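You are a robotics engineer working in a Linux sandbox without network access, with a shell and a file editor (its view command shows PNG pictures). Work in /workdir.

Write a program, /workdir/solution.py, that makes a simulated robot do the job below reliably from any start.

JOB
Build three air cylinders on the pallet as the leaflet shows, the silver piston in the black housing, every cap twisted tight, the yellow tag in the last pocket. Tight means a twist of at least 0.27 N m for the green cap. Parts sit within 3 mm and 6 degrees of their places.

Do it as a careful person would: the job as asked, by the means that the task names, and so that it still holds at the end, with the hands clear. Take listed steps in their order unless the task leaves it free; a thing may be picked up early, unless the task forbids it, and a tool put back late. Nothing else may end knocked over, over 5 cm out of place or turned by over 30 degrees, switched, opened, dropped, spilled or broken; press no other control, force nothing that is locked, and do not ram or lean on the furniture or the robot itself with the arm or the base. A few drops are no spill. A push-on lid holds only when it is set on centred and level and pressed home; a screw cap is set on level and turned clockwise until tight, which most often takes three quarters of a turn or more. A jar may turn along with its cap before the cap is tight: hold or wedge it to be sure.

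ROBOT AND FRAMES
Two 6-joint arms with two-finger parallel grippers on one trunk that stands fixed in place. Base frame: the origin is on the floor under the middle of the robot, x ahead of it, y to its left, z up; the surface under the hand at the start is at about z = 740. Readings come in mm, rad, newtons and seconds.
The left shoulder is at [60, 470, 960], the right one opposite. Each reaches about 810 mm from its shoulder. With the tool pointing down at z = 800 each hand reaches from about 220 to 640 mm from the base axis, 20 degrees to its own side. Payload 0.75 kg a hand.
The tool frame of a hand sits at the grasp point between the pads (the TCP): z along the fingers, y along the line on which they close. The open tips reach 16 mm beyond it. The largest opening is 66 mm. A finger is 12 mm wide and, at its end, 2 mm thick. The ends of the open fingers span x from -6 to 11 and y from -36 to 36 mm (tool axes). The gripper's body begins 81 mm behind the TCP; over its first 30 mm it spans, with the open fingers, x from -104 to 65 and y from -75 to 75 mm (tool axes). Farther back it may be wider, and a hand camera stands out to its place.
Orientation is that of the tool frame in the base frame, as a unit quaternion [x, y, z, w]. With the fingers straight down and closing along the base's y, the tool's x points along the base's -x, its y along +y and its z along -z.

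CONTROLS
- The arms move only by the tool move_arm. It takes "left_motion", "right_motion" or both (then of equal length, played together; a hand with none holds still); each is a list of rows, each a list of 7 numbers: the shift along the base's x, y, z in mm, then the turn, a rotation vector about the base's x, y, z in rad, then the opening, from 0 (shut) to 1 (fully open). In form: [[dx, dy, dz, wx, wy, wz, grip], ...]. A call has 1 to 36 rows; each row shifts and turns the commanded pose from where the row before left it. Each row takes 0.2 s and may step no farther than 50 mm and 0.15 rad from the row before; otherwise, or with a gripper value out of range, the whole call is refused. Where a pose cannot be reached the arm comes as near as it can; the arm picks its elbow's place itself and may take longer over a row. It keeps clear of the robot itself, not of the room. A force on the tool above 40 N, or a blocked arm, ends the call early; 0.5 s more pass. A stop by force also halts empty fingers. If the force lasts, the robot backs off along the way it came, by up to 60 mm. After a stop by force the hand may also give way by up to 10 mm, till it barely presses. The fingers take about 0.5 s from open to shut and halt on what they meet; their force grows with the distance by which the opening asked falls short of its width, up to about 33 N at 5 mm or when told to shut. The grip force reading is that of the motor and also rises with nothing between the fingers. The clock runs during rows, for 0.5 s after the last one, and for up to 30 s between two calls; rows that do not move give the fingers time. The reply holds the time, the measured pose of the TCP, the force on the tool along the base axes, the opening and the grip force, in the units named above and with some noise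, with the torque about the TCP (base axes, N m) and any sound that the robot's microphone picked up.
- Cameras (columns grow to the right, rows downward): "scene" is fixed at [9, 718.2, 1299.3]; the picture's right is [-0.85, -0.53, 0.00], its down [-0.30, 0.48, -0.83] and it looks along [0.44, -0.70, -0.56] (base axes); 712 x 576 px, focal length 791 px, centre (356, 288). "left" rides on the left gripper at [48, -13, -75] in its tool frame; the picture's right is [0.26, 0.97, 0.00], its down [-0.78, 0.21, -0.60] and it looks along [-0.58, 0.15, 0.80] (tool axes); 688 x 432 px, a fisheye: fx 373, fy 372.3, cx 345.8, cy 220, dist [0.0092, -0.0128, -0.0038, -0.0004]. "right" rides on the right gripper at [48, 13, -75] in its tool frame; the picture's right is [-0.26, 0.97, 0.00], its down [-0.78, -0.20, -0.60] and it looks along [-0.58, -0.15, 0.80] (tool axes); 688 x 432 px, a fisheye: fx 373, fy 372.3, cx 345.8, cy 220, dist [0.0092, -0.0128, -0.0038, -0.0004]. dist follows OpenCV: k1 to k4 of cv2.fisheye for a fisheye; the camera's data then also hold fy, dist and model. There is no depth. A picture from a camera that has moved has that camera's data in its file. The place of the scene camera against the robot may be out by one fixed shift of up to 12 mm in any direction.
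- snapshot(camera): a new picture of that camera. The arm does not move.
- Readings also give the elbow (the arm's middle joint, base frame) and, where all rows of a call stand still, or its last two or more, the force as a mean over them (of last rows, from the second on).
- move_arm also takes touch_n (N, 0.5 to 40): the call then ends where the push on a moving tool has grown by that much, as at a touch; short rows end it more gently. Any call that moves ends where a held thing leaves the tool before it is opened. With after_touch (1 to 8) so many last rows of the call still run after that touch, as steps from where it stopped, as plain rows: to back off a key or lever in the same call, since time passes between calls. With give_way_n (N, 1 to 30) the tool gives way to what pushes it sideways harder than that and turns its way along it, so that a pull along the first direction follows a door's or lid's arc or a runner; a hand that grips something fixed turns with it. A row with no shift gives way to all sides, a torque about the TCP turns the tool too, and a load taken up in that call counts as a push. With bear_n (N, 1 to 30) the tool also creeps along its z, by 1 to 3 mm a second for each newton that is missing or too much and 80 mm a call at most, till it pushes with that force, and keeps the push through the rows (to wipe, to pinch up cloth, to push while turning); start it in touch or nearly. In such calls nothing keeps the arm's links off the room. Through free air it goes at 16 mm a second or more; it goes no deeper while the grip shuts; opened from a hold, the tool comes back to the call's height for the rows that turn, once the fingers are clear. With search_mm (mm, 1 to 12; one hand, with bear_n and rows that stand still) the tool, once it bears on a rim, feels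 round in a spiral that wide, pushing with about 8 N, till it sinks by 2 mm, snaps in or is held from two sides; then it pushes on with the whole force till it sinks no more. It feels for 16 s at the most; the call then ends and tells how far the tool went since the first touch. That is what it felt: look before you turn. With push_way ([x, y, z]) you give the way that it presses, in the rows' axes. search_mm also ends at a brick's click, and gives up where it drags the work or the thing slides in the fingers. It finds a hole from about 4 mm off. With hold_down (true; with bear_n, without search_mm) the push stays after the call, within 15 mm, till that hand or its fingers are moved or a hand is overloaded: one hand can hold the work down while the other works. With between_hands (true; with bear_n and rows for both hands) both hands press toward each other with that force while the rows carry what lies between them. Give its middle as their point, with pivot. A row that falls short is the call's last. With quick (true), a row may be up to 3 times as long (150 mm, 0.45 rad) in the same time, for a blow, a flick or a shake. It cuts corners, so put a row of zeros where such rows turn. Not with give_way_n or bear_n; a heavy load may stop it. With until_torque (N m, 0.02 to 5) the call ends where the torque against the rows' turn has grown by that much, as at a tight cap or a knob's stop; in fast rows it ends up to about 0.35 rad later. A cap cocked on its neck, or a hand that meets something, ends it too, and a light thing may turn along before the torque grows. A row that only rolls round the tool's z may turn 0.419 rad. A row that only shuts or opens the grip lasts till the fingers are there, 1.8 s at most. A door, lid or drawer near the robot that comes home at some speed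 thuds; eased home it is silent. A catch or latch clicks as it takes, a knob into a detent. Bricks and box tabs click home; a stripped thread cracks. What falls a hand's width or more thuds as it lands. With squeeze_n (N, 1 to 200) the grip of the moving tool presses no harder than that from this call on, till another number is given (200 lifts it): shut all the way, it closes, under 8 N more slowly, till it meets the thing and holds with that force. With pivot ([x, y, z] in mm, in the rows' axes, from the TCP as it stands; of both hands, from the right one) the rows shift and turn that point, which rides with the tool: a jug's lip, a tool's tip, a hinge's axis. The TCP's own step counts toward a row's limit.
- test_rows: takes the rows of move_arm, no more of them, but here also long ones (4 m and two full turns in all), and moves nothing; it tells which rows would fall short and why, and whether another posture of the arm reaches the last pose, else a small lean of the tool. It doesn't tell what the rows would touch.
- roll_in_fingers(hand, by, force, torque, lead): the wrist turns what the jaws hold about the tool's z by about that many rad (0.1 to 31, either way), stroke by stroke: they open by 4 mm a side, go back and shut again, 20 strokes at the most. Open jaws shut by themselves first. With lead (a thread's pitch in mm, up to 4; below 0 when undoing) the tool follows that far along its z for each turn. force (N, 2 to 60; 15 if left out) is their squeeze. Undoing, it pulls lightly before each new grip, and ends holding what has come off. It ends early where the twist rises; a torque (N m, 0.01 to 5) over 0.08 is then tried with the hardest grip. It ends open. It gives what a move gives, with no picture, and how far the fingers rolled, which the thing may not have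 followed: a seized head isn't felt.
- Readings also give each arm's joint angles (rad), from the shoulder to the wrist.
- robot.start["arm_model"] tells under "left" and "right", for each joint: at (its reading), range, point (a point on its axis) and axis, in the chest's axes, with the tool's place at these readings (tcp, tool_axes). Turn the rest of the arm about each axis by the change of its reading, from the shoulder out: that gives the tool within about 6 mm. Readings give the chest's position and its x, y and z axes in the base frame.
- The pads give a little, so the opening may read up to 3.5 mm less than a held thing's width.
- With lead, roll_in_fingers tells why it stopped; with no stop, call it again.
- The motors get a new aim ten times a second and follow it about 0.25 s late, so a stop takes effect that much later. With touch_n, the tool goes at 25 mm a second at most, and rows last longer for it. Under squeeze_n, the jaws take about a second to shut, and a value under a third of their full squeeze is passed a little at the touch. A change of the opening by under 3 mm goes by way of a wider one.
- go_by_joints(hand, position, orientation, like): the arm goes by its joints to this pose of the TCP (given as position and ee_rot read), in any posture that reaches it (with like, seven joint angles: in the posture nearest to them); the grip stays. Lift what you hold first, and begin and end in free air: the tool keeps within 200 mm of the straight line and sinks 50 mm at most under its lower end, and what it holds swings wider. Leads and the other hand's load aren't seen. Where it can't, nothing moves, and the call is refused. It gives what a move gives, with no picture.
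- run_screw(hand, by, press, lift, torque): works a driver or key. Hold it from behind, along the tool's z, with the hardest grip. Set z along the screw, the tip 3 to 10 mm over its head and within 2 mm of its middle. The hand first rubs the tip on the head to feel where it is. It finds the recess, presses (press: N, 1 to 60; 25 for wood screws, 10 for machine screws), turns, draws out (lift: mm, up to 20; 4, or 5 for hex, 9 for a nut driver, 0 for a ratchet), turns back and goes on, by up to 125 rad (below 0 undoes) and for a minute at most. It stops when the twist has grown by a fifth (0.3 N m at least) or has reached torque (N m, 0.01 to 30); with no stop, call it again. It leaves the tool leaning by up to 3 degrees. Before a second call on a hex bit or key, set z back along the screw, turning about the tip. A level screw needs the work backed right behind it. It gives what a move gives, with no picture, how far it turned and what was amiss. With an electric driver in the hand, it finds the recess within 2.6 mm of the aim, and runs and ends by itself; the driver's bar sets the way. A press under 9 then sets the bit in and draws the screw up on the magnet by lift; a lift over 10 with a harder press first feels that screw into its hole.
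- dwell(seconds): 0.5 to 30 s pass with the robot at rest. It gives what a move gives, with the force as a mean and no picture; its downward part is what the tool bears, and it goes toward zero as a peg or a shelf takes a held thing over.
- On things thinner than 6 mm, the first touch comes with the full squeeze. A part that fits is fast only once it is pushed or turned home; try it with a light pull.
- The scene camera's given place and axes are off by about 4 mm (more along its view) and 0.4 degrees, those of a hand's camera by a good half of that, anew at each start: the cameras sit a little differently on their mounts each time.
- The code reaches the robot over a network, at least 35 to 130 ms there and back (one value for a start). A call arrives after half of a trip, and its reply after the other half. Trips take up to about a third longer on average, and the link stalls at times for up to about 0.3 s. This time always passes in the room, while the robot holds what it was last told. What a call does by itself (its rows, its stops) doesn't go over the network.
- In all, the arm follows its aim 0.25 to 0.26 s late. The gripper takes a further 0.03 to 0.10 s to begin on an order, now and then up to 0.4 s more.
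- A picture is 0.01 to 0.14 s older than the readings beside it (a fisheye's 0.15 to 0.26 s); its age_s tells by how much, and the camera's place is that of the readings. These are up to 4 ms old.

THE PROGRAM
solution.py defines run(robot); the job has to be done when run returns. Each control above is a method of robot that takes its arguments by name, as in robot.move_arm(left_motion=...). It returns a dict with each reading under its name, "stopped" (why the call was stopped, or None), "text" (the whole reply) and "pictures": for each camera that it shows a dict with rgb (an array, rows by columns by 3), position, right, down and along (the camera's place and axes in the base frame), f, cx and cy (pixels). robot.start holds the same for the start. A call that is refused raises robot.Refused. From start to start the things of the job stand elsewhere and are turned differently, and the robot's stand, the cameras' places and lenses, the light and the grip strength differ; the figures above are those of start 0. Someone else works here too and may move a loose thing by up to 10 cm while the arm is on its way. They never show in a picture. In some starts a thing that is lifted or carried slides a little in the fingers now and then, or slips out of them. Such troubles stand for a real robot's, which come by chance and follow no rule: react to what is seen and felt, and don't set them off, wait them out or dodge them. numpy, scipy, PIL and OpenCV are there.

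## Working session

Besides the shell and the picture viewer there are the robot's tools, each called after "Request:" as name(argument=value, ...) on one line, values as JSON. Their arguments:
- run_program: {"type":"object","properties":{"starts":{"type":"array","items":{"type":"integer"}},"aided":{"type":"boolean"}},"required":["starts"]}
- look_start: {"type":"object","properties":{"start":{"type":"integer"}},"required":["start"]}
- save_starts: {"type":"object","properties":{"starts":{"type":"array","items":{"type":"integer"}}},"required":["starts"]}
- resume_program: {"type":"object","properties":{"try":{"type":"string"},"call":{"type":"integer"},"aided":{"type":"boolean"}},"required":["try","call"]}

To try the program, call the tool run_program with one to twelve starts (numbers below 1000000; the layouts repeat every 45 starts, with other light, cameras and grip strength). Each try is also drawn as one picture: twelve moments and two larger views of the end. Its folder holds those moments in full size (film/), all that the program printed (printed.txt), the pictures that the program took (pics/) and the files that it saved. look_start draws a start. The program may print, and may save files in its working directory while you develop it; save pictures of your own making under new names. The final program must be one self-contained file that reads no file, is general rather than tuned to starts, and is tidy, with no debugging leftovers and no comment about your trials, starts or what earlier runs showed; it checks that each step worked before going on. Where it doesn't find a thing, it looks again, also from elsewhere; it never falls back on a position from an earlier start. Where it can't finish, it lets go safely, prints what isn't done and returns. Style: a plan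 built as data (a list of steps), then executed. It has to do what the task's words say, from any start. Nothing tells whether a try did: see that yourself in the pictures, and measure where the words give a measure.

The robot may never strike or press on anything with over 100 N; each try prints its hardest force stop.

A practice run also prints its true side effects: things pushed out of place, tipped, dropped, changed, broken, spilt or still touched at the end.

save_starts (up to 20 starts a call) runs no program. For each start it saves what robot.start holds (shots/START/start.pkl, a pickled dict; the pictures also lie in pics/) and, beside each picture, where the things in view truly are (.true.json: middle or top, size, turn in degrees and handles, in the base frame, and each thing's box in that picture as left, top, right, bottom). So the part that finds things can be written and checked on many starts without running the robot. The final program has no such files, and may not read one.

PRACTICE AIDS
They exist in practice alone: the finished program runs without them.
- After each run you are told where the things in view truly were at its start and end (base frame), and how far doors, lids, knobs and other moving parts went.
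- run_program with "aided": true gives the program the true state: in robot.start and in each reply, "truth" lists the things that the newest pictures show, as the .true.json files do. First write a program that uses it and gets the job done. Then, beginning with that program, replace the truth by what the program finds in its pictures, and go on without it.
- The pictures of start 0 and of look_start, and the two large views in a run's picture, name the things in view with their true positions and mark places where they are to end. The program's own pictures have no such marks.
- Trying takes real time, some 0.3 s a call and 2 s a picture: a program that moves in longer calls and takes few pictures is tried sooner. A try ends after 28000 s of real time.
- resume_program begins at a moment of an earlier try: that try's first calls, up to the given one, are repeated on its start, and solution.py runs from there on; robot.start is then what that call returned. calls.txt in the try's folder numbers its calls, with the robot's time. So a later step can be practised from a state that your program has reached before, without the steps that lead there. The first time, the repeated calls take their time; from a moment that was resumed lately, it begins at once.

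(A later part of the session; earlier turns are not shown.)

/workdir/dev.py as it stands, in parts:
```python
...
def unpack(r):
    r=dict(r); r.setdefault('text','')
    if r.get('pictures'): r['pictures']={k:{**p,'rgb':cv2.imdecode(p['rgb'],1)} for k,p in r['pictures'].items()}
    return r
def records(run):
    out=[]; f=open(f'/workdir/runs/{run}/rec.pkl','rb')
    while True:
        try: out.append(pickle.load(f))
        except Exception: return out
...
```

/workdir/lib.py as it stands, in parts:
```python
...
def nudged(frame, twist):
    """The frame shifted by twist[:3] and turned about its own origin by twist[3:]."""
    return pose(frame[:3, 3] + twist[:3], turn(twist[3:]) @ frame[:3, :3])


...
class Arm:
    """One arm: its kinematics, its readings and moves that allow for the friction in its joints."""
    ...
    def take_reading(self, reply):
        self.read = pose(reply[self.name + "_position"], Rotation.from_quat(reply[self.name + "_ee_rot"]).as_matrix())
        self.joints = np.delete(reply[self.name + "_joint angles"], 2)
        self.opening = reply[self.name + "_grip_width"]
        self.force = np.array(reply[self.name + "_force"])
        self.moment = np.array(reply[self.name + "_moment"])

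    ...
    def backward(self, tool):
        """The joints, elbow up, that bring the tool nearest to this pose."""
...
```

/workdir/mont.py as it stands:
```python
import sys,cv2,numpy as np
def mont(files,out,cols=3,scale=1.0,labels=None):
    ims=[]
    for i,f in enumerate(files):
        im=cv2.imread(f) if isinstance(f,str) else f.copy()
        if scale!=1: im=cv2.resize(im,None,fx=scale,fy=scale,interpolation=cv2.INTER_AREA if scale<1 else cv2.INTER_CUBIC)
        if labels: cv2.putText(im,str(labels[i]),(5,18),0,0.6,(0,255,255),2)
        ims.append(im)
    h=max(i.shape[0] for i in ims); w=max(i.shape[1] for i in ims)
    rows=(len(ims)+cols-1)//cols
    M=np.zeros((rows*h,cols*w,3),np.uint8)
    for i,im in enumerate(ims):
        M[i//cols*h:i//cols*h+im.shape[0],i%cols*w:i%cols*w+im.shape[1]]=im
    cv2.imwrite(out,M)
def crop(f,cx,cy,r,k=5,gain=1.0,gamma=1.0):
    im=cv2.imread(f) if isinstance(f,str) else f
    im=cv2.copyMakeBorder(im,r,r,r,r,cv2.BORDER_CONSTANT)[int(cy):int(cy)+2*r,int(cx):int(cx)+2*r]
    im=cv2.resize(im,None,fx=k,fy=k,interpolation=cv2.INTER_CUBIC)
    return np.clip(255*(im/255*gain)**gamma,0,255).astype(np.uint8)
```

View /workdir/v/a.png

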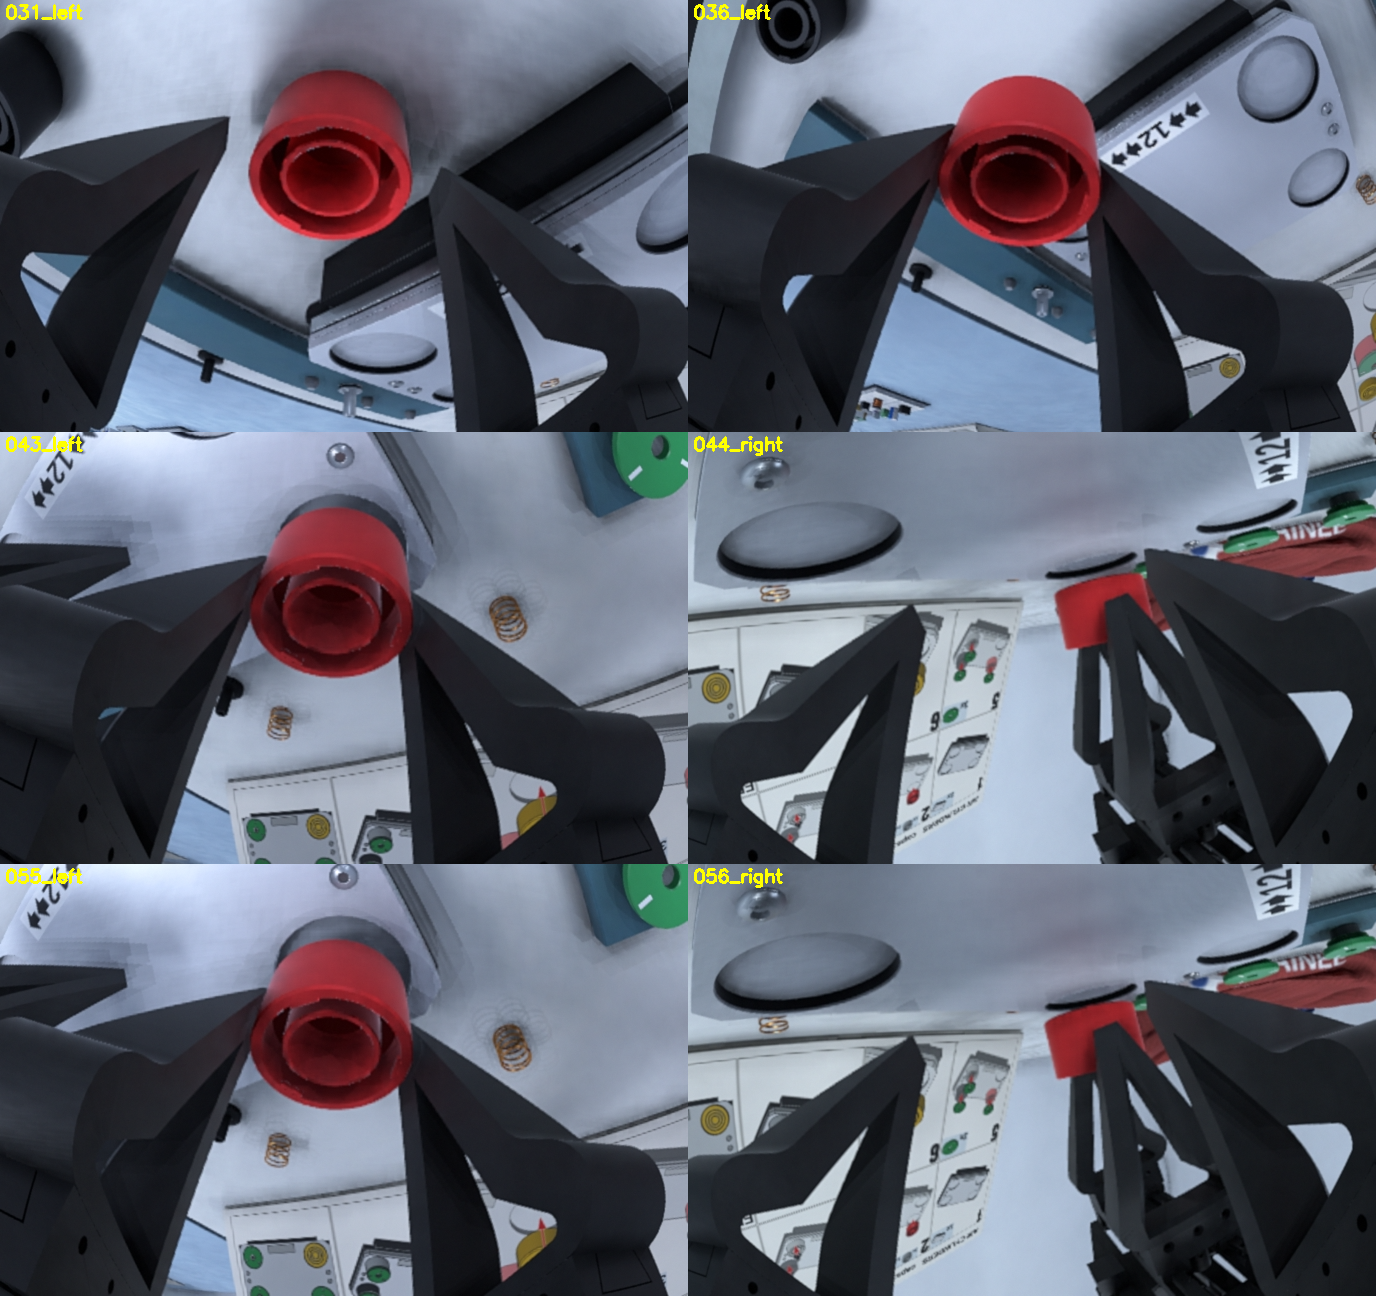

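View /workdir/v/b.png

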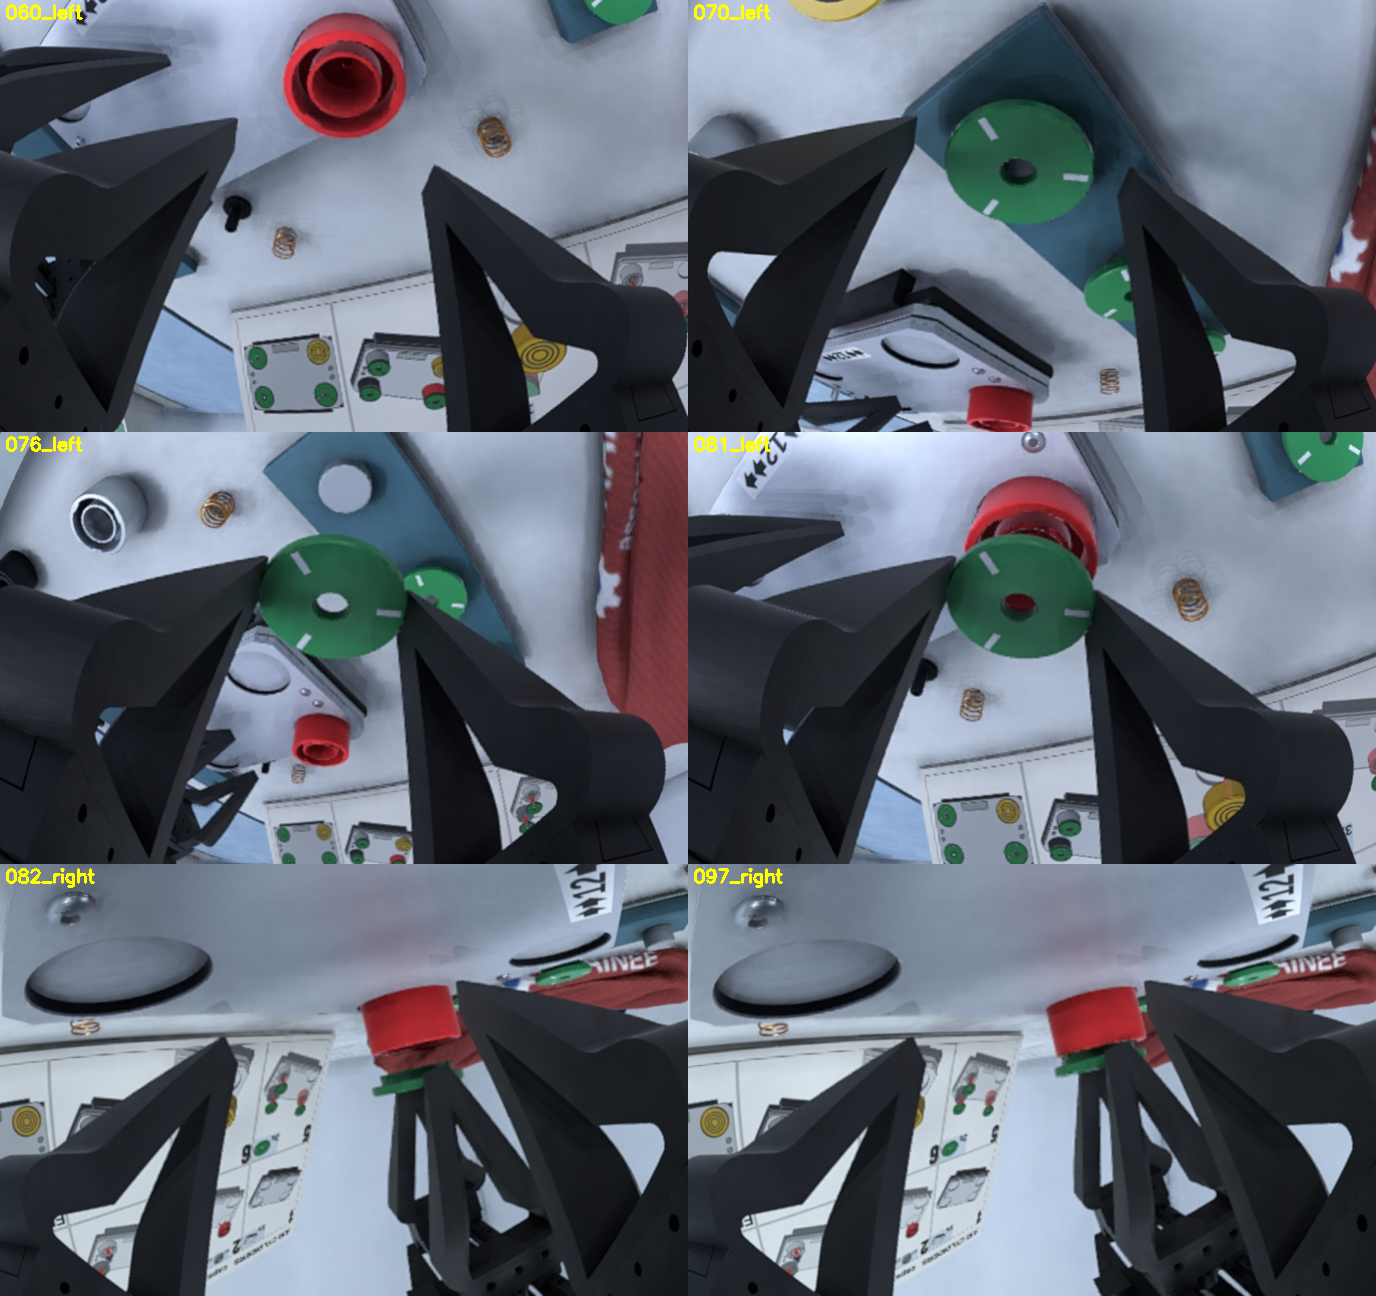

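```bash
cd /workdir && cut -c1-220 runs/007_start11/log.txt | sed -n 1,75p; python3 -c "
from mont import *
p='runs/007_start11/pics/'
ims=[crop(p+'056_right.png',410,170,70,5),crop(p+'061_right.png',410,170,70,5),crop(p+'082_right.png',410,170,70,5),crop(p+'097_right.png',410,170,70,5)]
mont(ims,'v/a.png',2)
"
```

```text
True [ 48.15  13.75 -72.95]
6 look right (175, 175) [430.07  10.32  -1.57] [-0.95 -0.3   0.16  2.67  0.41 -3.7 ] [-0.26 -1.29  0.43]
8 look right (167, 167) [430.09  10.3   -1.57] [-0.98 -0.27  0.16  2.7   0.47 -3.88] [-0.37 -1.18  0.39]
10 look right (193, 198) [430.08  10.33  -1.57] [-0.99 -0.25  0.17  2.69  0.26 -3.64] [-0.33 -1.33  0.99]
True [ 48.72  -8.55 -73.85]
15 look left (174, 174) [430.05  10.33  -1.57] [-0.24 -0.06  0.07  0.17  0.76 -0.24] [0.12 0.04 0.97]
17 look left (165, 165) [430.06  10.36  -1.57] [-0.29 -0.02  0.24  0.2   0.6  -0.65] [ 0.14 -0.15  2.32]
19 look left (152, 192) [429.9   10.34  -1.57] [-0.26 -0.02  0.23  0.23  0.39 -0.2 ] [0.58 0.17 3.03]
pocket [464.93  69.76 775.  ]
22 look left (130, 142) [429.86  10.36  -1.57] [-0.26  0.03  0.35  0.31  0.35 -0.22] [0.7  0.15 3.08]
23 goto 1 [-0.27  4.78 -3.02] [ 0.63  0.11 -0.08]
26 goto 3 [ 0.8  -1.07 -0.76] [-0.3  -0.14 -0.1 ]
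27 before left tip [329.83  -9.15 752.25] hl [-60.72  10.33] w 60.2 0.1 F [ 5.1 -8.8 -4.7] M [ 0.02 -0.03 -0.03] None
28 shut left tip [329.02  -8.   751.45] hl [-60.87  10.18] w 38.4 32.7 F [ 4.6 -7.8  0.5] M [-0.08 -0.04  0.03] None
31 lifted left tip [329.92 -10.1  826.4 ] hl [-60.26  10.33] w 38.4 33.4 F [ 0.6 -1.1 -6.4] M [-0.23 -0.04  0.01] None
   truth red housing [330.0, -10.0, 828.0] 13.0 0
37 goto 2 [-0.49  0.1  -0.87] [ 0.29  0.   -0.26]
42 goto 3 [-0.39  0.2   0.45] [0.09 0.24 0.37]
43 press left tip [464.57  69.89 792.14] hl [-44.29   9.76] w 38.6 32.2 F [ 1.2 -0.8 -1.7] M [0.06 0.2  0.  ] None
44 press left tip [465.13  69.14 792.23] hl [-44.34  10.03] w 38.6 33.0 F [ 0.2 -1.3 -0.3] M [0.12 0.25 0.02] None
45 press left tip [465.89  68.49 792.62] hl [-44.45  10.28] w 38.6 32.6 F [ 0.5 -0.5  0.1] M [0.13 0.17 0.04] None
46 press left tip [466.44  68.04 792.71] hl [-44.45  10.53] w 38.6 32.4 F [ 1.9 -2.   1. ] M [0.11 0.18 0.02] None
47 press left tip [467.09  67.29 792.6 ] hl [-44.45  10.79] w 38.6 32.9 F [ 0.1 -1.5  0.1] M [0.11 0.2  0.  ] None
50 open left tip [467.86  67.87 792.5 ] hl [-44.31  10.77] w 55.5 0.1 F [-2.8  3.1  0.7] M [-0.16 -0.02  0.03] None
   truth assembly pallet [430.0, 10.0, 757.0] -90.0 0
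   truth red housing [464.0, 70.0, 783.0] 29.0 0
56 look left (72, 102) [429.83  10.34  -1.57] [-0.26  0.02  0.37  0.36  0.36 -0.16] [0.78 0.25 3.35]
57 goto 1 [-1.09  1.02  0.59] [ 0.07 -0.02 -0.3 ]
60 goto 3 [-1.36  2.01 -0.64] [0.09 0.1  0.17]
61 before left tip [327.61 178.03 765.36] hl [-47.37   9.87] w 60.7 0.0 F [ 5.9 -5.9 -5. ] M [0.05 0.13 0.04] None
62 shut left tip [327.54 179.   765.67] hl [-47.46   9.77] w 39.0 33.3 F [ 3.  -4.   0.2] M [-0.23 -0.12  0.05] None
65 lifted left tip [329.41 175.93 838.25] hl [-47.44  10.17] w 39.0 33.1 F [-0.9 -0.5 -6.3] M [-0.09 -0.19 -0.02] None
   truth green cap [332.0, 174.0, 839.0] -86.0 2
   truth green cap [401.0, 181.0, 765.0] -86.0 0
   truth green cap [473.0, 187.0, 765.0] -86.0 0
   truth cap holder [401.0, 181.0, 752.0] -86.0 0
70 goto 2 [-0.17 -0.85 -2.52] [ 0.07  0.37 -0.19]
75 goto 3 [-2.59  1.58 -2.1 ] [0.16 0.33 0.03]
76 press left tip [462.06  70.89 805.49] hl [-44.63   9.65] w 39.0 33.2 F [-3.7  3.9  2.3] M [0.08 0.22 0.03] None
77 press left tip [462.28  70.65 805.49] hl [-44.64   9.8 ] w 39.0 33.0 F [-4.5  5.1  2.4] M [0.12 0.19 0.05] None
78 press left tip [463.05  69.73 804.58] hl [-44.63  10.01] w 39.0 32.1 F [-2.9  2.7  2.8] M [0.14 0.2  0.04] None
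79 press left tip [463.58  68.95 804.36] hl [-44.64  10.31] w 39.0 32.7 F [ 1.2 -0.7  2.8] M [0.13 0.25 0.04] None
80 press left tip [463.56  69.36 800.68] hl [-44.63  10.01] w 39.0 32.8 F [-2.6  2.5  2.5] M [0.14 0.23 0.02] None
81 press left tip [463.88  69.12 799.97] hl [-44.63  10.16] w 39.0 33.0 F [-3.2  4.3  4.2] M [0.1  0.22 0.  ] None
82 press left tip [464.21  68.62 799.77] hl [-44.74  10.26] w 39.0 33.5 F [-5.8  6.3  6.3] M [ 0.09  0.24 -0.04] None
83 press left tip [464.88  67.67 799.86] hl [-44.78  10.52] w 39.0 32.7 F [-0.9  2.6  5.8] M [0.07 0.23 0.  ] None
   truth assembly pallet [430.0, 10.0, 757.0] -90.0 0
   truth red housing [465.0, 69.0, 784.0] 29.0 0
   truth green cap [466.0, 66.0, 800.0] -83.0 2
   truth green cap [401.0, 181.0, 765.0] -86.0 0
   truth green cap [473.0, 187.0, 765.0] -86.0 0
   truth cap holder [401.0, 181.0, 752.0] -86.0 0
86 twist left tip [464.9   67.25 799.8 ] hl [-52.66  10.83] w 39.0 33.3 F [ 0.3 -0.7  6.6] M [0.23 0.05 0.  ] None
87 twist left tip [464.33  67.18 799.73] hl [-60.54  11.06] w 39.0 32.6 F [-3.   3.5  5. ] M [ 0.07 -0.06 -0.03] None
   truth red housing [465.0, 69.0, 783.0] 23.0 0
   truth green cap [465.0, 65.0, 800.0] -99.0 2
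   truth green cap [401.0, 181.0, 765.0] -86.0 0
   truth green cap [473.0, 187.0, 765.0] -86.0 0
   truth cap holder [401.0, 181.0, 752.0] -86.0 0
89 twist left tip [463.4   67.99 799.4 ] hl [-68.43  10.69] w 39.0 32.5 F [-5.6  5.4  4.7] M [ 0.   -0.15  0.04] None
90 twist left tip [463.32  68.81 799.38] hl [-76.36  10.74] w 39.0 33.0 F [-2.2  2.   6.4] M [ 0.2   0.03 -0.03] None
   truth red housing [465.0, 70.0, 783.0] 9.0 0
   truth green cap [464.0, 67.0, 800.0] -114.0 1
   truth green cap [401.0, 181.0, 765.0] -86.0 0
   truth green cap [473.0, 187.0, 765.0] -86.0 0
   truth cap holder [401.0, 181.0, 752.0] -86.0 0
92 twist left tip [463.    69.95 799.36] hl [-84.49  10.76] w 39.0 32.9 F [-8.6  8.5  5.8] M [-0.02 -0.27  0.04] None
93 twist left tip [463.45  70.41 799.32] hl [-92.21  11.19] w 39.0 33.0 F [-9.4  7.3  5.8] M [-0.04 -0.3   0.  ] None
   truth red housing [465.0, 70.0, 783.0] -4.0 0
   truth green cap [464.0, 68.0, 800.0] -130.0 2
   truth green cap [401.0, 181.0, 765.0] -86.0 0
   truth green cap [473.0, 187.0, 765.0] -86.0 0
   truth cap holder [401.0, 181.0, 752.0] -86.0 0
95 twist left tip [463.02  70.73 799.42] hl [-100.42   11.07] w 39.0 33.1 F [-9.5  7.9  6.1] M [-0.07 -0.28  0.09] None
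96 twist left tip [463.24  70.82 799.38] hl [-108.3    11.44] w 39.0 32.7 F [-8.3  7.3  5.7] M [-0.04 -0.3   0.07] None
```

View /workdir/v/a.png

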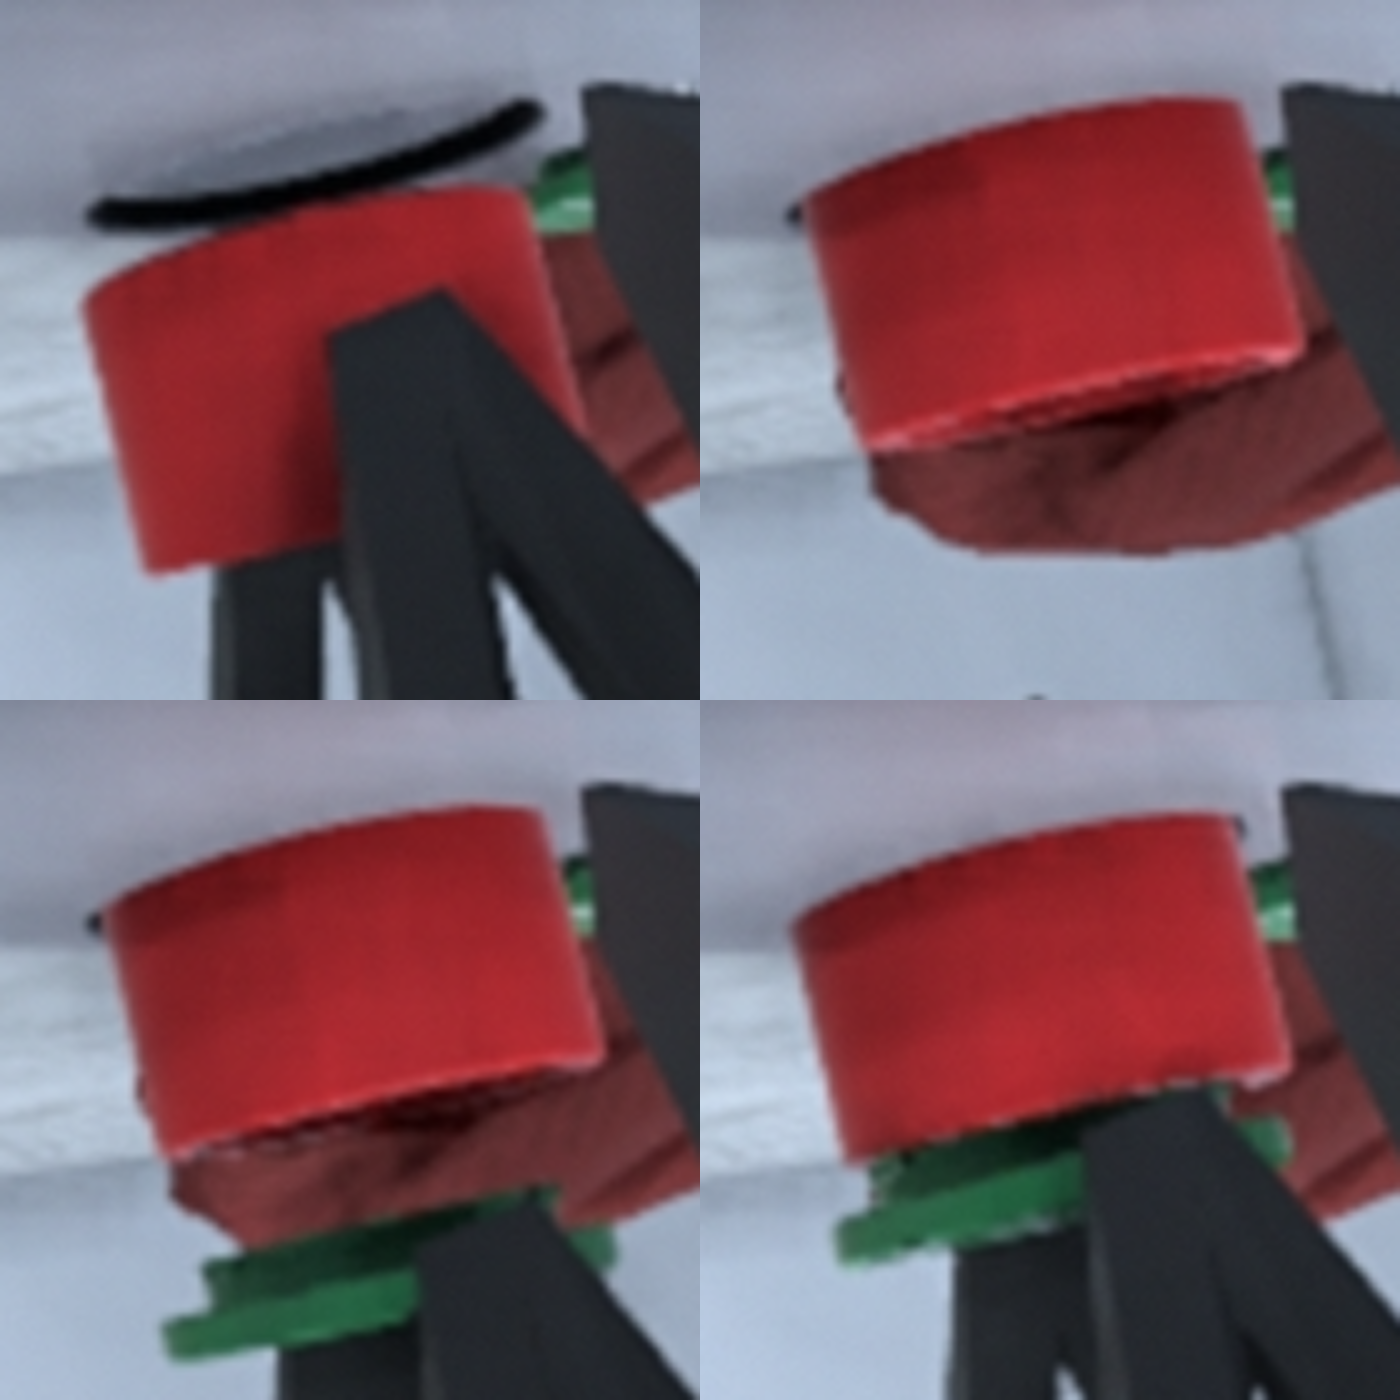

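```bash
cd /workdir && cat > an10.py <<'E'
from lib import *
import dev,sys
recs=dev.records(sys.argv[1]); name=sys.argv[2]
class Rb: start=dev.unpack(recs[0][2])
a=Arm(Rb,name); cmd=a.read.copy(); pj=a.backward(a.read); pc=pj
np.set_printoptions(precision=1,suppress=True,linewidth=200,floatmode='fixed')
def f(v): return ' '.join('%6.1f'%x for x in v)
for i,(n,k,r) in enumerate(recs):
    if n=='move_arm' and name+'_motion' in k:
        for row in k[name+'_motion']: cmd=nudged(cmd,np.array(row[:6]))
        a.take_reading(r); j=a.backward(a.read); c=a.backward(cmd)
        print('%3d %2d'%(i,len(k[name+'_motion'])),'dc',f((c-pc)*1000),'| dj',f((j-pj)*1000),'| c-j',f((c-j)*1000),'| F',f(a.force),r['stopped'] or '')
        pj,pc=j,c
E
python3 an10.py 007_start11 left
```

```text
  1  6 dc  -28.6 -357.1  433.0   -5.2 -103.9 -592.8 | dj  -35.8 -350.9  419.0    5.1  -92.2 -598.7 | c-j    7.2   -6.3   13.9  -10.2  -11.7    5.9 | F    5.9   -4.7    2.5 
 13 10 dc  356.0  898.6 -904.2   -7.0 -154.6    8.0 | dj  358.8  887.0 -873.8   -3.3 -171.7    8.4 | c-j    4.5    5.3  -16.5  -13.9    5.4    5.6 | F   -6.9    9.8   -1.0 
 16  6 dc  117.0   49.0  107.3 -199.5 -174.1  763.3 | dj  120.6   47.2   97.1 -209.4 -175.8  765.0 | c-j    0.8    7.1   -6.3   -4.0    7.2    3.9 | F    1.6   -1.7    3.8 
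 18  9 dc -183.7   77.2 -142.7  256.0  171.6 -1313.7 | dj -191.7   79.9 -132.3  270.3  175.1 -1321.8 | c-j    8.8    4.4  -16.7  -18.4    3.7   12.0 | F   -9.2    9.7    0.0 
 20  1 dc   -0.7  -48.4  -35.6   -1.4   63.4    3.5 | dj    0.6   -9.6  -45.6   -1.7   67.3    3.3 | c-j    7.5  -34.4   -6.7  -18.0   -0.2   12.2 | F    1.7   -1.0   -5.0 
 21  7 dc  222.6   77.0  175.3  -83.4 -330.0  575.2 | dj  229.4   23.9  190.7  -86.7 -338.3  579.2 | c-j    0.8   18.7  -22.1  -14.7    8.1    8.1 | F    0.3   -1.7    3.3 
 23  1 dc  -10.9   62.1  -13.7   22.9  -48.9  -20.6 | dj  -13.7   60.8   -0.2   19.8  -50.3  -24.3 | c-j    3.5   19.9  -35.6  -11.7    9.5   11.8 | F   -4.1    6.2    3.1 
 24  1 dc    4.1   24.5  -12.7    3.5  -23.9    7.7 | dj    2.6   27.9  -11.5    2.2  -27.3    8.6 | c-j    5.0   16.5  -36.9  -10.3   12.8   10.9 | F   -5.2    9.1    3.7 
 25  1 dc    0.2  -26.2   -2.4    2.0    8.1   -7.2 | dj   -0.1    0.1   -6.4    2.0    8.0   -5.7 | c-j    5.3   -9.9  -32.9  -10.3   12.9    9.5 | F    0.6   -1.7   -4.3 
 26  1 dc    0.3   -5.1   16.5   -0.6   -8.2   -0.6 | dj   -0.3   -1.0    3.9    1.0  -10.1   -3.6 | c-j    5.9  -13.9  -20.2  -11.9   14.8   12.4 | F    5.1   -8.8   -4.7 
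 28  1 dc    0.0    0.0    0.0    0.0    0.0    0.0 | dj    0.5   -1.2    5.2   -0.7   -1.3   -1.8 | c-j    5.4  -12.7  -25.5  -11.1   16.1   14.2 | F    4.6   -7.8    0.5 
 30  3 dc   -0.2  -29.2  -18.9   -3.1   38.7    6.4 | dj   -0.9  -21.2  -14.8    1.8   42.3   -1.0 | c-j    6.1  -20.7  -29.5  -16.1   12.5   21.6 | F    1.0    0.2   -6.2 
 31  3 dc    0.5  -93.5  -39.2   -3.3  124.5    3.8 | dj    0.7 -100.1  -31.7   -2.2  122.8   12.6 | c-j    5.9  -14.1  -36.9  -17.2   14.3   12.7 | F    0.6   -1.1   -6.4 
 34  6 dc -276.8  129.2 -103.9   -0.1   15.6   -2.6 | dj -277.1  101.2 -119.4   -2.8   17.1   -2.4 | c-j    6.2   14.0  -21.4  -14.4   12.7   12.5 | F    1.3   -1.4    4.1 
 36  3 dc   -1.8   14.1   13.4    6.9  -22.7   -3.6 | dj    0.2   15.5   13.0    3.5  -21.0   -0.6 | c-j    4.2   12.5  -20.9  -11.0   11.0    9.5 | F   -0.5    0.4    3.5 
 37  2 dc   -2.0   -3.1  -11.7   -7.7    8.2   -4.1 | dj   -0.5    1.8   -3.0   -4.8    5.2   -5.3 | c-j    2.6    7.6  -29.7  -13.9   14.1   10.7 | F   -8.5    8.5    1.0 
 40  5 dc   -1.4    9.1   14.5    7.6  -17.0    7.7 | dj   -1.5    6.1    0.0    2.6  -11.3   -0.1 | c-j    2.7   10.5  -15.1   -9.0    8.4   18.5 | F    1.2   -0.5    3.3 
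 41  5 dc    0.0  -17.0    3.1    0.9   -0.1    1.9 | dj   -1.2   -0.6    5.1    3.8   -1.5    1.4 | c-j    4.0   -5.9  -17.1  -12.0    9.8   19.0 | F    6.1   -6.5   -1.1 
 42  4 dc    3.9   -5.8  -10.2   -7.8    8.3   -0.1 | dj    1.2   -1.0   -4.1   -2.0    7.8    6.7 | c-j    6.7  -10.6  -23.1  -17.7   10.3   12.3 | F   -4.2    4.1   -3.3 
 43  2 dc    0.0    2.9    1.5   -0.1   -4.4    0.1 | dj    0.0    0.2   -1.1    0.0    0.9   -0.0 | c-j    6.7   -7.9  -20.5  -17.8    4.9   12.4 | F    1.2   -0.8   -1.7 
 44  2 dc    0.0    3.0    1.4   -0.1   -4.4    0.1 | dj    0.1   -0.1    0.5    0.4   -5.0   -0.8 | c-j    6.6   -4.8  -19.6  -18.3    5.5   13.3 | F    0.2   -1.3   -0.3 
 45  2 dc    0.0    3.0    1.4   -0.1   -4.4    0.1 | dj   -0.3   -0.1   -0.6    0.6   -3.7   -2.5 | c-j    6.9   -1.7  -17.6  -18.9    4.7   15.9 | F    0.5   -0.5    0.1 
 46  2 dc    0.0    3.0    1.3   -0.1   -4.4    0.1 | dj   -0.2   -0.8    1.7    0.4   -5.4   -0.5 | c-j    7.1    2.1  -18.0  -19.4    5.8   16.5 | F    1.9   -2.0    1.0 
 47  2 dc    0.0    3.1    1.3   -0.1   -4.3    0.1 | dj    0.0    0.6   -0.2    0.4   -4.9   -0.2 | c-j    7.1    4.6  -16.5  -19.8    6.3   16.7 | F    0.1   -1.5    0.1 
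 50  1 dc    0.0    0.0    0.0    0.0    0.0    0.0 | dj    0.8    0.9   -1.5   -8.0    1.0    6.6 | c-j    6.3    3.6  -15.0  -11.8    5.3   10.1 | F   -2.8    3.1    0.7 
 51  7 dc   -1.9  -69.0  -51.4    0.9   92.4    0.1 | dj    0.3  -41.6  -39.6   -2.7   80.2    1.0 | c-j    4.0  -23.8  -26.8   -8.1   17.5    9.3 | F    1.6   -2.5   -5.9 
 54  2 dc   -0.9  -37.9  -70.8    0.8   98.5   -2.0 | dj   -0.8  -36.6  -76.9    3.9  110.1   -3.0 | c-j    3.9  -25.1  -20.7  -11.2    6.0   10.2 | F    1.7   -1.6   -5.2 
 55  8 dc   54.8 -403.9 1010.7    2.8 -557.3    0.8 | dj   51.8 -443.3  986.2   13.4 -540.4  -15.2 | c-j    6.9   14.2    3.8  -21.8  -10.9   26.2 | F    0.4   -1.9    3.7 
 57  1 dc   -3.4   87.6   15.6   -9.1  -88.5    7.6 | dj   -0.2   83.6   20.4   -6.2  -88.8   -1.1 | c-j    3.7   18.2   -1.0  -24.8  -10.6   35.0 | F    1.1   -1.6    3.0 
 58  1 dc   -0.3   36.0  -13.1    6.6  -34.3    5.8 | dj    0.2   37.9    1.4   -1.7  -43.8   12.4 | c-j    3.1   16.4  -15.6  -16.5   -1.1   28.4 | F   -3.8    2.8    3.9 
 59  1 dc   -0.6  -15.5   -3.9    3.1    9.3   -8.9 | dj   -1.2    0.8   -5.9    6.6    6.1   -9.3 | c-j    3.7    0.1  -13.6  -19.9    2.2   28.8 | F    0.4   -2.2   -2.9 
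 60  1 dc    4.0  -11.5   16.0   -7.8    3.6    6.8 | dj   -0.2   -5.2   10.2   -4.2    0.3    3.4 | c-j    7.9   -6.2   -7.7  -23.5    5.5   32.2 | F    5.9   -5.9   -5.0 
 62  1 dc    0.0    0.0    0.0    0.0    0.0    0.0 | dj    0.5   -1.8    1.6   -7.5    1.9    4.9 | c-j    7.4   -4.4   -9.3  -16.0    3.5   27.3 | F    3.0   -4.0    0.2 
 64  3 dc    0.2  -43.6  -20.1    8.7   46.0   -8.2 | dj    0.5  -41.6  -10.5    5.7   48.7   -4.3 | c-j    7.1   -6.3  -18.9  -13.0    0.8   23.5 | F    0.2    0.2   -7.6 
 65  3 dc   -4.3 -128.0  -40.1    3.2  164.9   -5.5 | dj   -3.6 -127.9  -40.3    5.0  164.7   -5.2 | c-j    6.3   -6.5  -18.7  -14.8    1.1   23.1 | F   -0.9   -0.5   -6.3 
 67  7 dc  -50.1  560.4 -857.4   -4.5  337.3    1.6 | dj  -47.5  536.8 -848.4   -8.4  324.7   13.2 | c-j    3.8   17.1  -27.6  -11.0   13.7   11.5 | F    1.1   -0.6    4.9 
 69  2 dc   -1.2   14.0   -7.7    6.9  -17.6   -6.6 | dj   -0.5   16.9   -3.0    6.6  -16.4   -4.2 | c-j    3.1   14.2  -32.3  -10.8   12.4    9.0 | F   -1.6    1.7    1.6 
 70  4 dc    1.4  -31.3   -5.3   -8.0    8.0   -2.9 | dj    0.0   -0.1  -13.9   -0.1   12.3   -8.1 | c-j    4.5  -17.1  -23.7  -18.7    8.1   14.2 | F   -0.7    1.0   -4.7 
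 73  3 dc    1.0   -3.8   19.9   -5.1  -17.2    7.3 | dj   -0.6   -0.5    0.5   -8.0  -10.5    8.5 | c-j    6.1  -20.4   -4.3  -15.8    1.5   12.9 | F    9.1   -8.1   -2.1 
 74  2 dc    1.1   -3.2   12.3    8.0   -4.2   -6.8 | dj    0.6   -6.2   28.5    0.8  -15.9   -3.4 | c-j    6.5  -17.4  -20.6   -8.5   13.2    9.5 | F   12.4  -11.6   -3.7 
 75  6 dc    0.1   26.3  -16.0    2.5   11.7    1.9 | dj    0.8   -0.4   -2.7    4.5    7.8    0.5 | c-j    5.9    9.2  -33.8  -10.5   17.0   10.8 | F   -7.4    7.6    0.4 
 76  2 dc    0.0    2.9    1.6   -0.0   -4.5    0.1 | dj    0.9    0.6   -1.6   -0.2    0.9    1.0 | c-j    5.0   11.5  -30.6  -10.4   11.6    9.9 | F   -3.7    3.9    2.3 
 77  2 dc    0.0    2.9    1.6   -0.0   -4.5    0.1 | dj   -0.4   -0.7    1.7    1.4   -3.6   -1.0 | c-j    5.4   15.1  -30.7  -11.8   10.7   10.9 | F   -4.5    5.1    2.4 
 78  2 dc    0.0    2.9    1.5   -0.0   -4.5    0.1 | dj    0.8    3.0   -2.1   -2.0   -4.6    1.7 | c-j    4.5   14.9  -27.0   -9.8   10.8    9.2 | F   -2.9    2.7    2.8 
 79  2 dc    0.0    3.0    1.5   -0.0   -4.4    0.1 | dj   -0.5   -0.1    1.5    2.7   -6.7   -1.8 | c-j    5.1   17.9  -27.1  -12.5   13.1   11.1 | F    1.2   -0.7    2.8 
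 80  2 dc    0.0    3.0    1.4   -0.0   -4.4    0.1 | dj    0.4    8.2   -3.2   -2.6    0.2    1.6 | c-j    4.7   12.7  -22.4   -9.9    8.5    9.5 | F   -2.6    2.5    2.5 
 81  2 dc    0.0    3.0    1.4   -0.0   -4.4    0.1 | dj   -0.5    0.6    1.7    1.4   -4.9   -1.2 | c-j    5.2   15.1  -22.7  -11.3    9.0   10.7 | F   -3.2    4.3    4.2 
 82  2 dc    0.0    3.0    1.3   -0.0   -4.4    0.1 | dj    0.5    1.2   -1.4   -0.8   -1.6   -1.0 | c-j    4.7   16.9  -20.0  -10.5    6.3   11.8 | F   -5.8    6.3    6.3 
 83  2 dc    0.0    3.1    1.3   -0.0   -4.3    0.1 | dj    0.3    0.7   -1.1    0.4   -4.3   -0.7 | c-j    4.5   19.3  -17.7  -10.9    6.2   12.5 | F   -0.9    2.6    5.8 
 86  2 dc   -9.9   -1.9    3.7   33.4   -0.8 -165.2 | dj  -12.4   -0.0    1.2   43.1   -2.3 -169.5 | c-j    6.9   17.4  -15.1  -20.6    7.7   16.8 | F    0.3   -0.7    6.6 
 87  2 dc   -9.9    1.0   -2.0   32.7    6.5 -164.7 | dj   -8.0    0.7   -0.5   30.0    3.4 -159.8 | c-j    5.0   17.7  -16.7  -18.0   10.8   11.9 | F   -3.0    3.5    5.0 
 89  2 dc   -9.7    4.0   -7.8   30.8   13.7 -163.0 | dj   -8.7    8.7  -16.4   28.1   26.6 -157.6 | c-j    4.0   13.0   -8.1  -15.3   -2.2    6.5 | F   -5.6    5.4    4.7 
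 90  2 dc   -9.3    6.9  -13.5   27.9   20.5 -160.3 | dj  -10.4    9.3  -17.7   29.2   26.0 -159.6 | c-j    5.1   10.7   -3.8  -16.6   -7.7    5.7 | F   -2.2    2.0    6.4 
 92  2 dc   -8.7    9.8  -19.1   24.2   26.7 -156.8 | dj   -9.8   12.1  -23.1   25.4   34.0 -159.1 | c-j    6.2    8.4    0.2  -17.9  -15.1    8.0 | F   -8.6    8.5    5.8 
 93  2 dc   -7.8   12.6  -24.6   20.0   32.3 -152.8 | dj   -8.2    9.8  -17.7   20.6   22.7 -149.3 | c-j    6.6   11.3   -6.6  -18.4   -5.4    4.5 | F   -9.4    7.3    5.8 
 95  2 dc   -6.8   15.4  -29.9   15.6   37.2 -148.7 | dj   -5.7   22.8  -44.8   13.5   54.4 -146.9 | c-j    5.5    3.8    8.3  -16.3  -22.6    2.7 | F   -9.5    7.9    6.1 
 96  2 dc   -5.7   18.0  -35.1   11.2   41.5 -144.6 | dj   -5.6   17.5  -33.1   13.0   37.4 -142.9 | c-j    5.4    4.3    6.3  -18.1  -18.5    1.0 | F   -8.3    7.3    5.7 
 98  2 dc   -4.5   20.5  -40.1    6.9   45.1 -140.7 | dj   -3.3   23.8  -45.8    6.8   52.4 -138.7 | c-j    4.3    1.1   11.9  -18.1  -25.9   -0.9 | F  -10.6    8.6    5.6 
 99  2 dc   -3.2   23.0  -45.1    2.8   48.0 -137.2 | dj   -1.6   27.7  -54.3   -0.6   55.7 -134.5 | c-j    2.7   -3.6   21.2  -14.6  -33.6   -3.7 | F  -10.3    8.7    7.0 
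101  2 dc   -1.9   25.4  -49.9   -0.9   50.5 -134.2 | dj   -0.7   24.4  -47.4    0.7   49.2 -133.7 | c-j    1.5   -2.6   18.6  -16.1  -32.3   -4.1 | F  -10.8    8.6    3.8 
102  2 dc   -0.6   27.8  -54.7   -4.3   52.5 -131.7 | dj   -0.2   40.8  -79.6   -6.6   71.8 -130.2 | c-j    1.1  -15.6   43.5  -13.9  -51.7   -5.7 | F  -11.6    9.2    5.6 
104  2 dc    0.7   30.3  -59.7   -7.4   54.1 -129.7 | dj    1.3   26.1  -50.6   -6.1   45.8 -125.6 | c-j    0.6  -11.5   34.4  -15.2  -43.4   -9.8 | F  -12.1   10.8    5.2 
105  2 dc    2.0   32.9  -65.2  -10.2   55.7 -128.3 | dj    4.2   40.1  -79.4  -14.6   65.4 -129.0 | c-j   -1.6  -18.6   48.7  -10.8  -53.1   -9.1 | F  -13.0   10.2    4.1 
108  1 dc    0.0    0.0    0.0    0.0    0.0    0.0 | dj   -0.2   -0.0   -0.3   -0.0    0.3   -0.2 | c-j   -1.4  -18.6   48.9  -10.7  -53.4   -8.9 | F    3.3   -2.7    0.3 
109  8 dc   -4.3   38.4 -277.4   29.4  238.6   45.8 | dj   -7.2   94.6 -366.8   28.1  280.7   49.1 | c-j    1.5  -74.8  138.3   -9.4  -95.6  -12.3 | F   -7.1    5.5    1.2 
```

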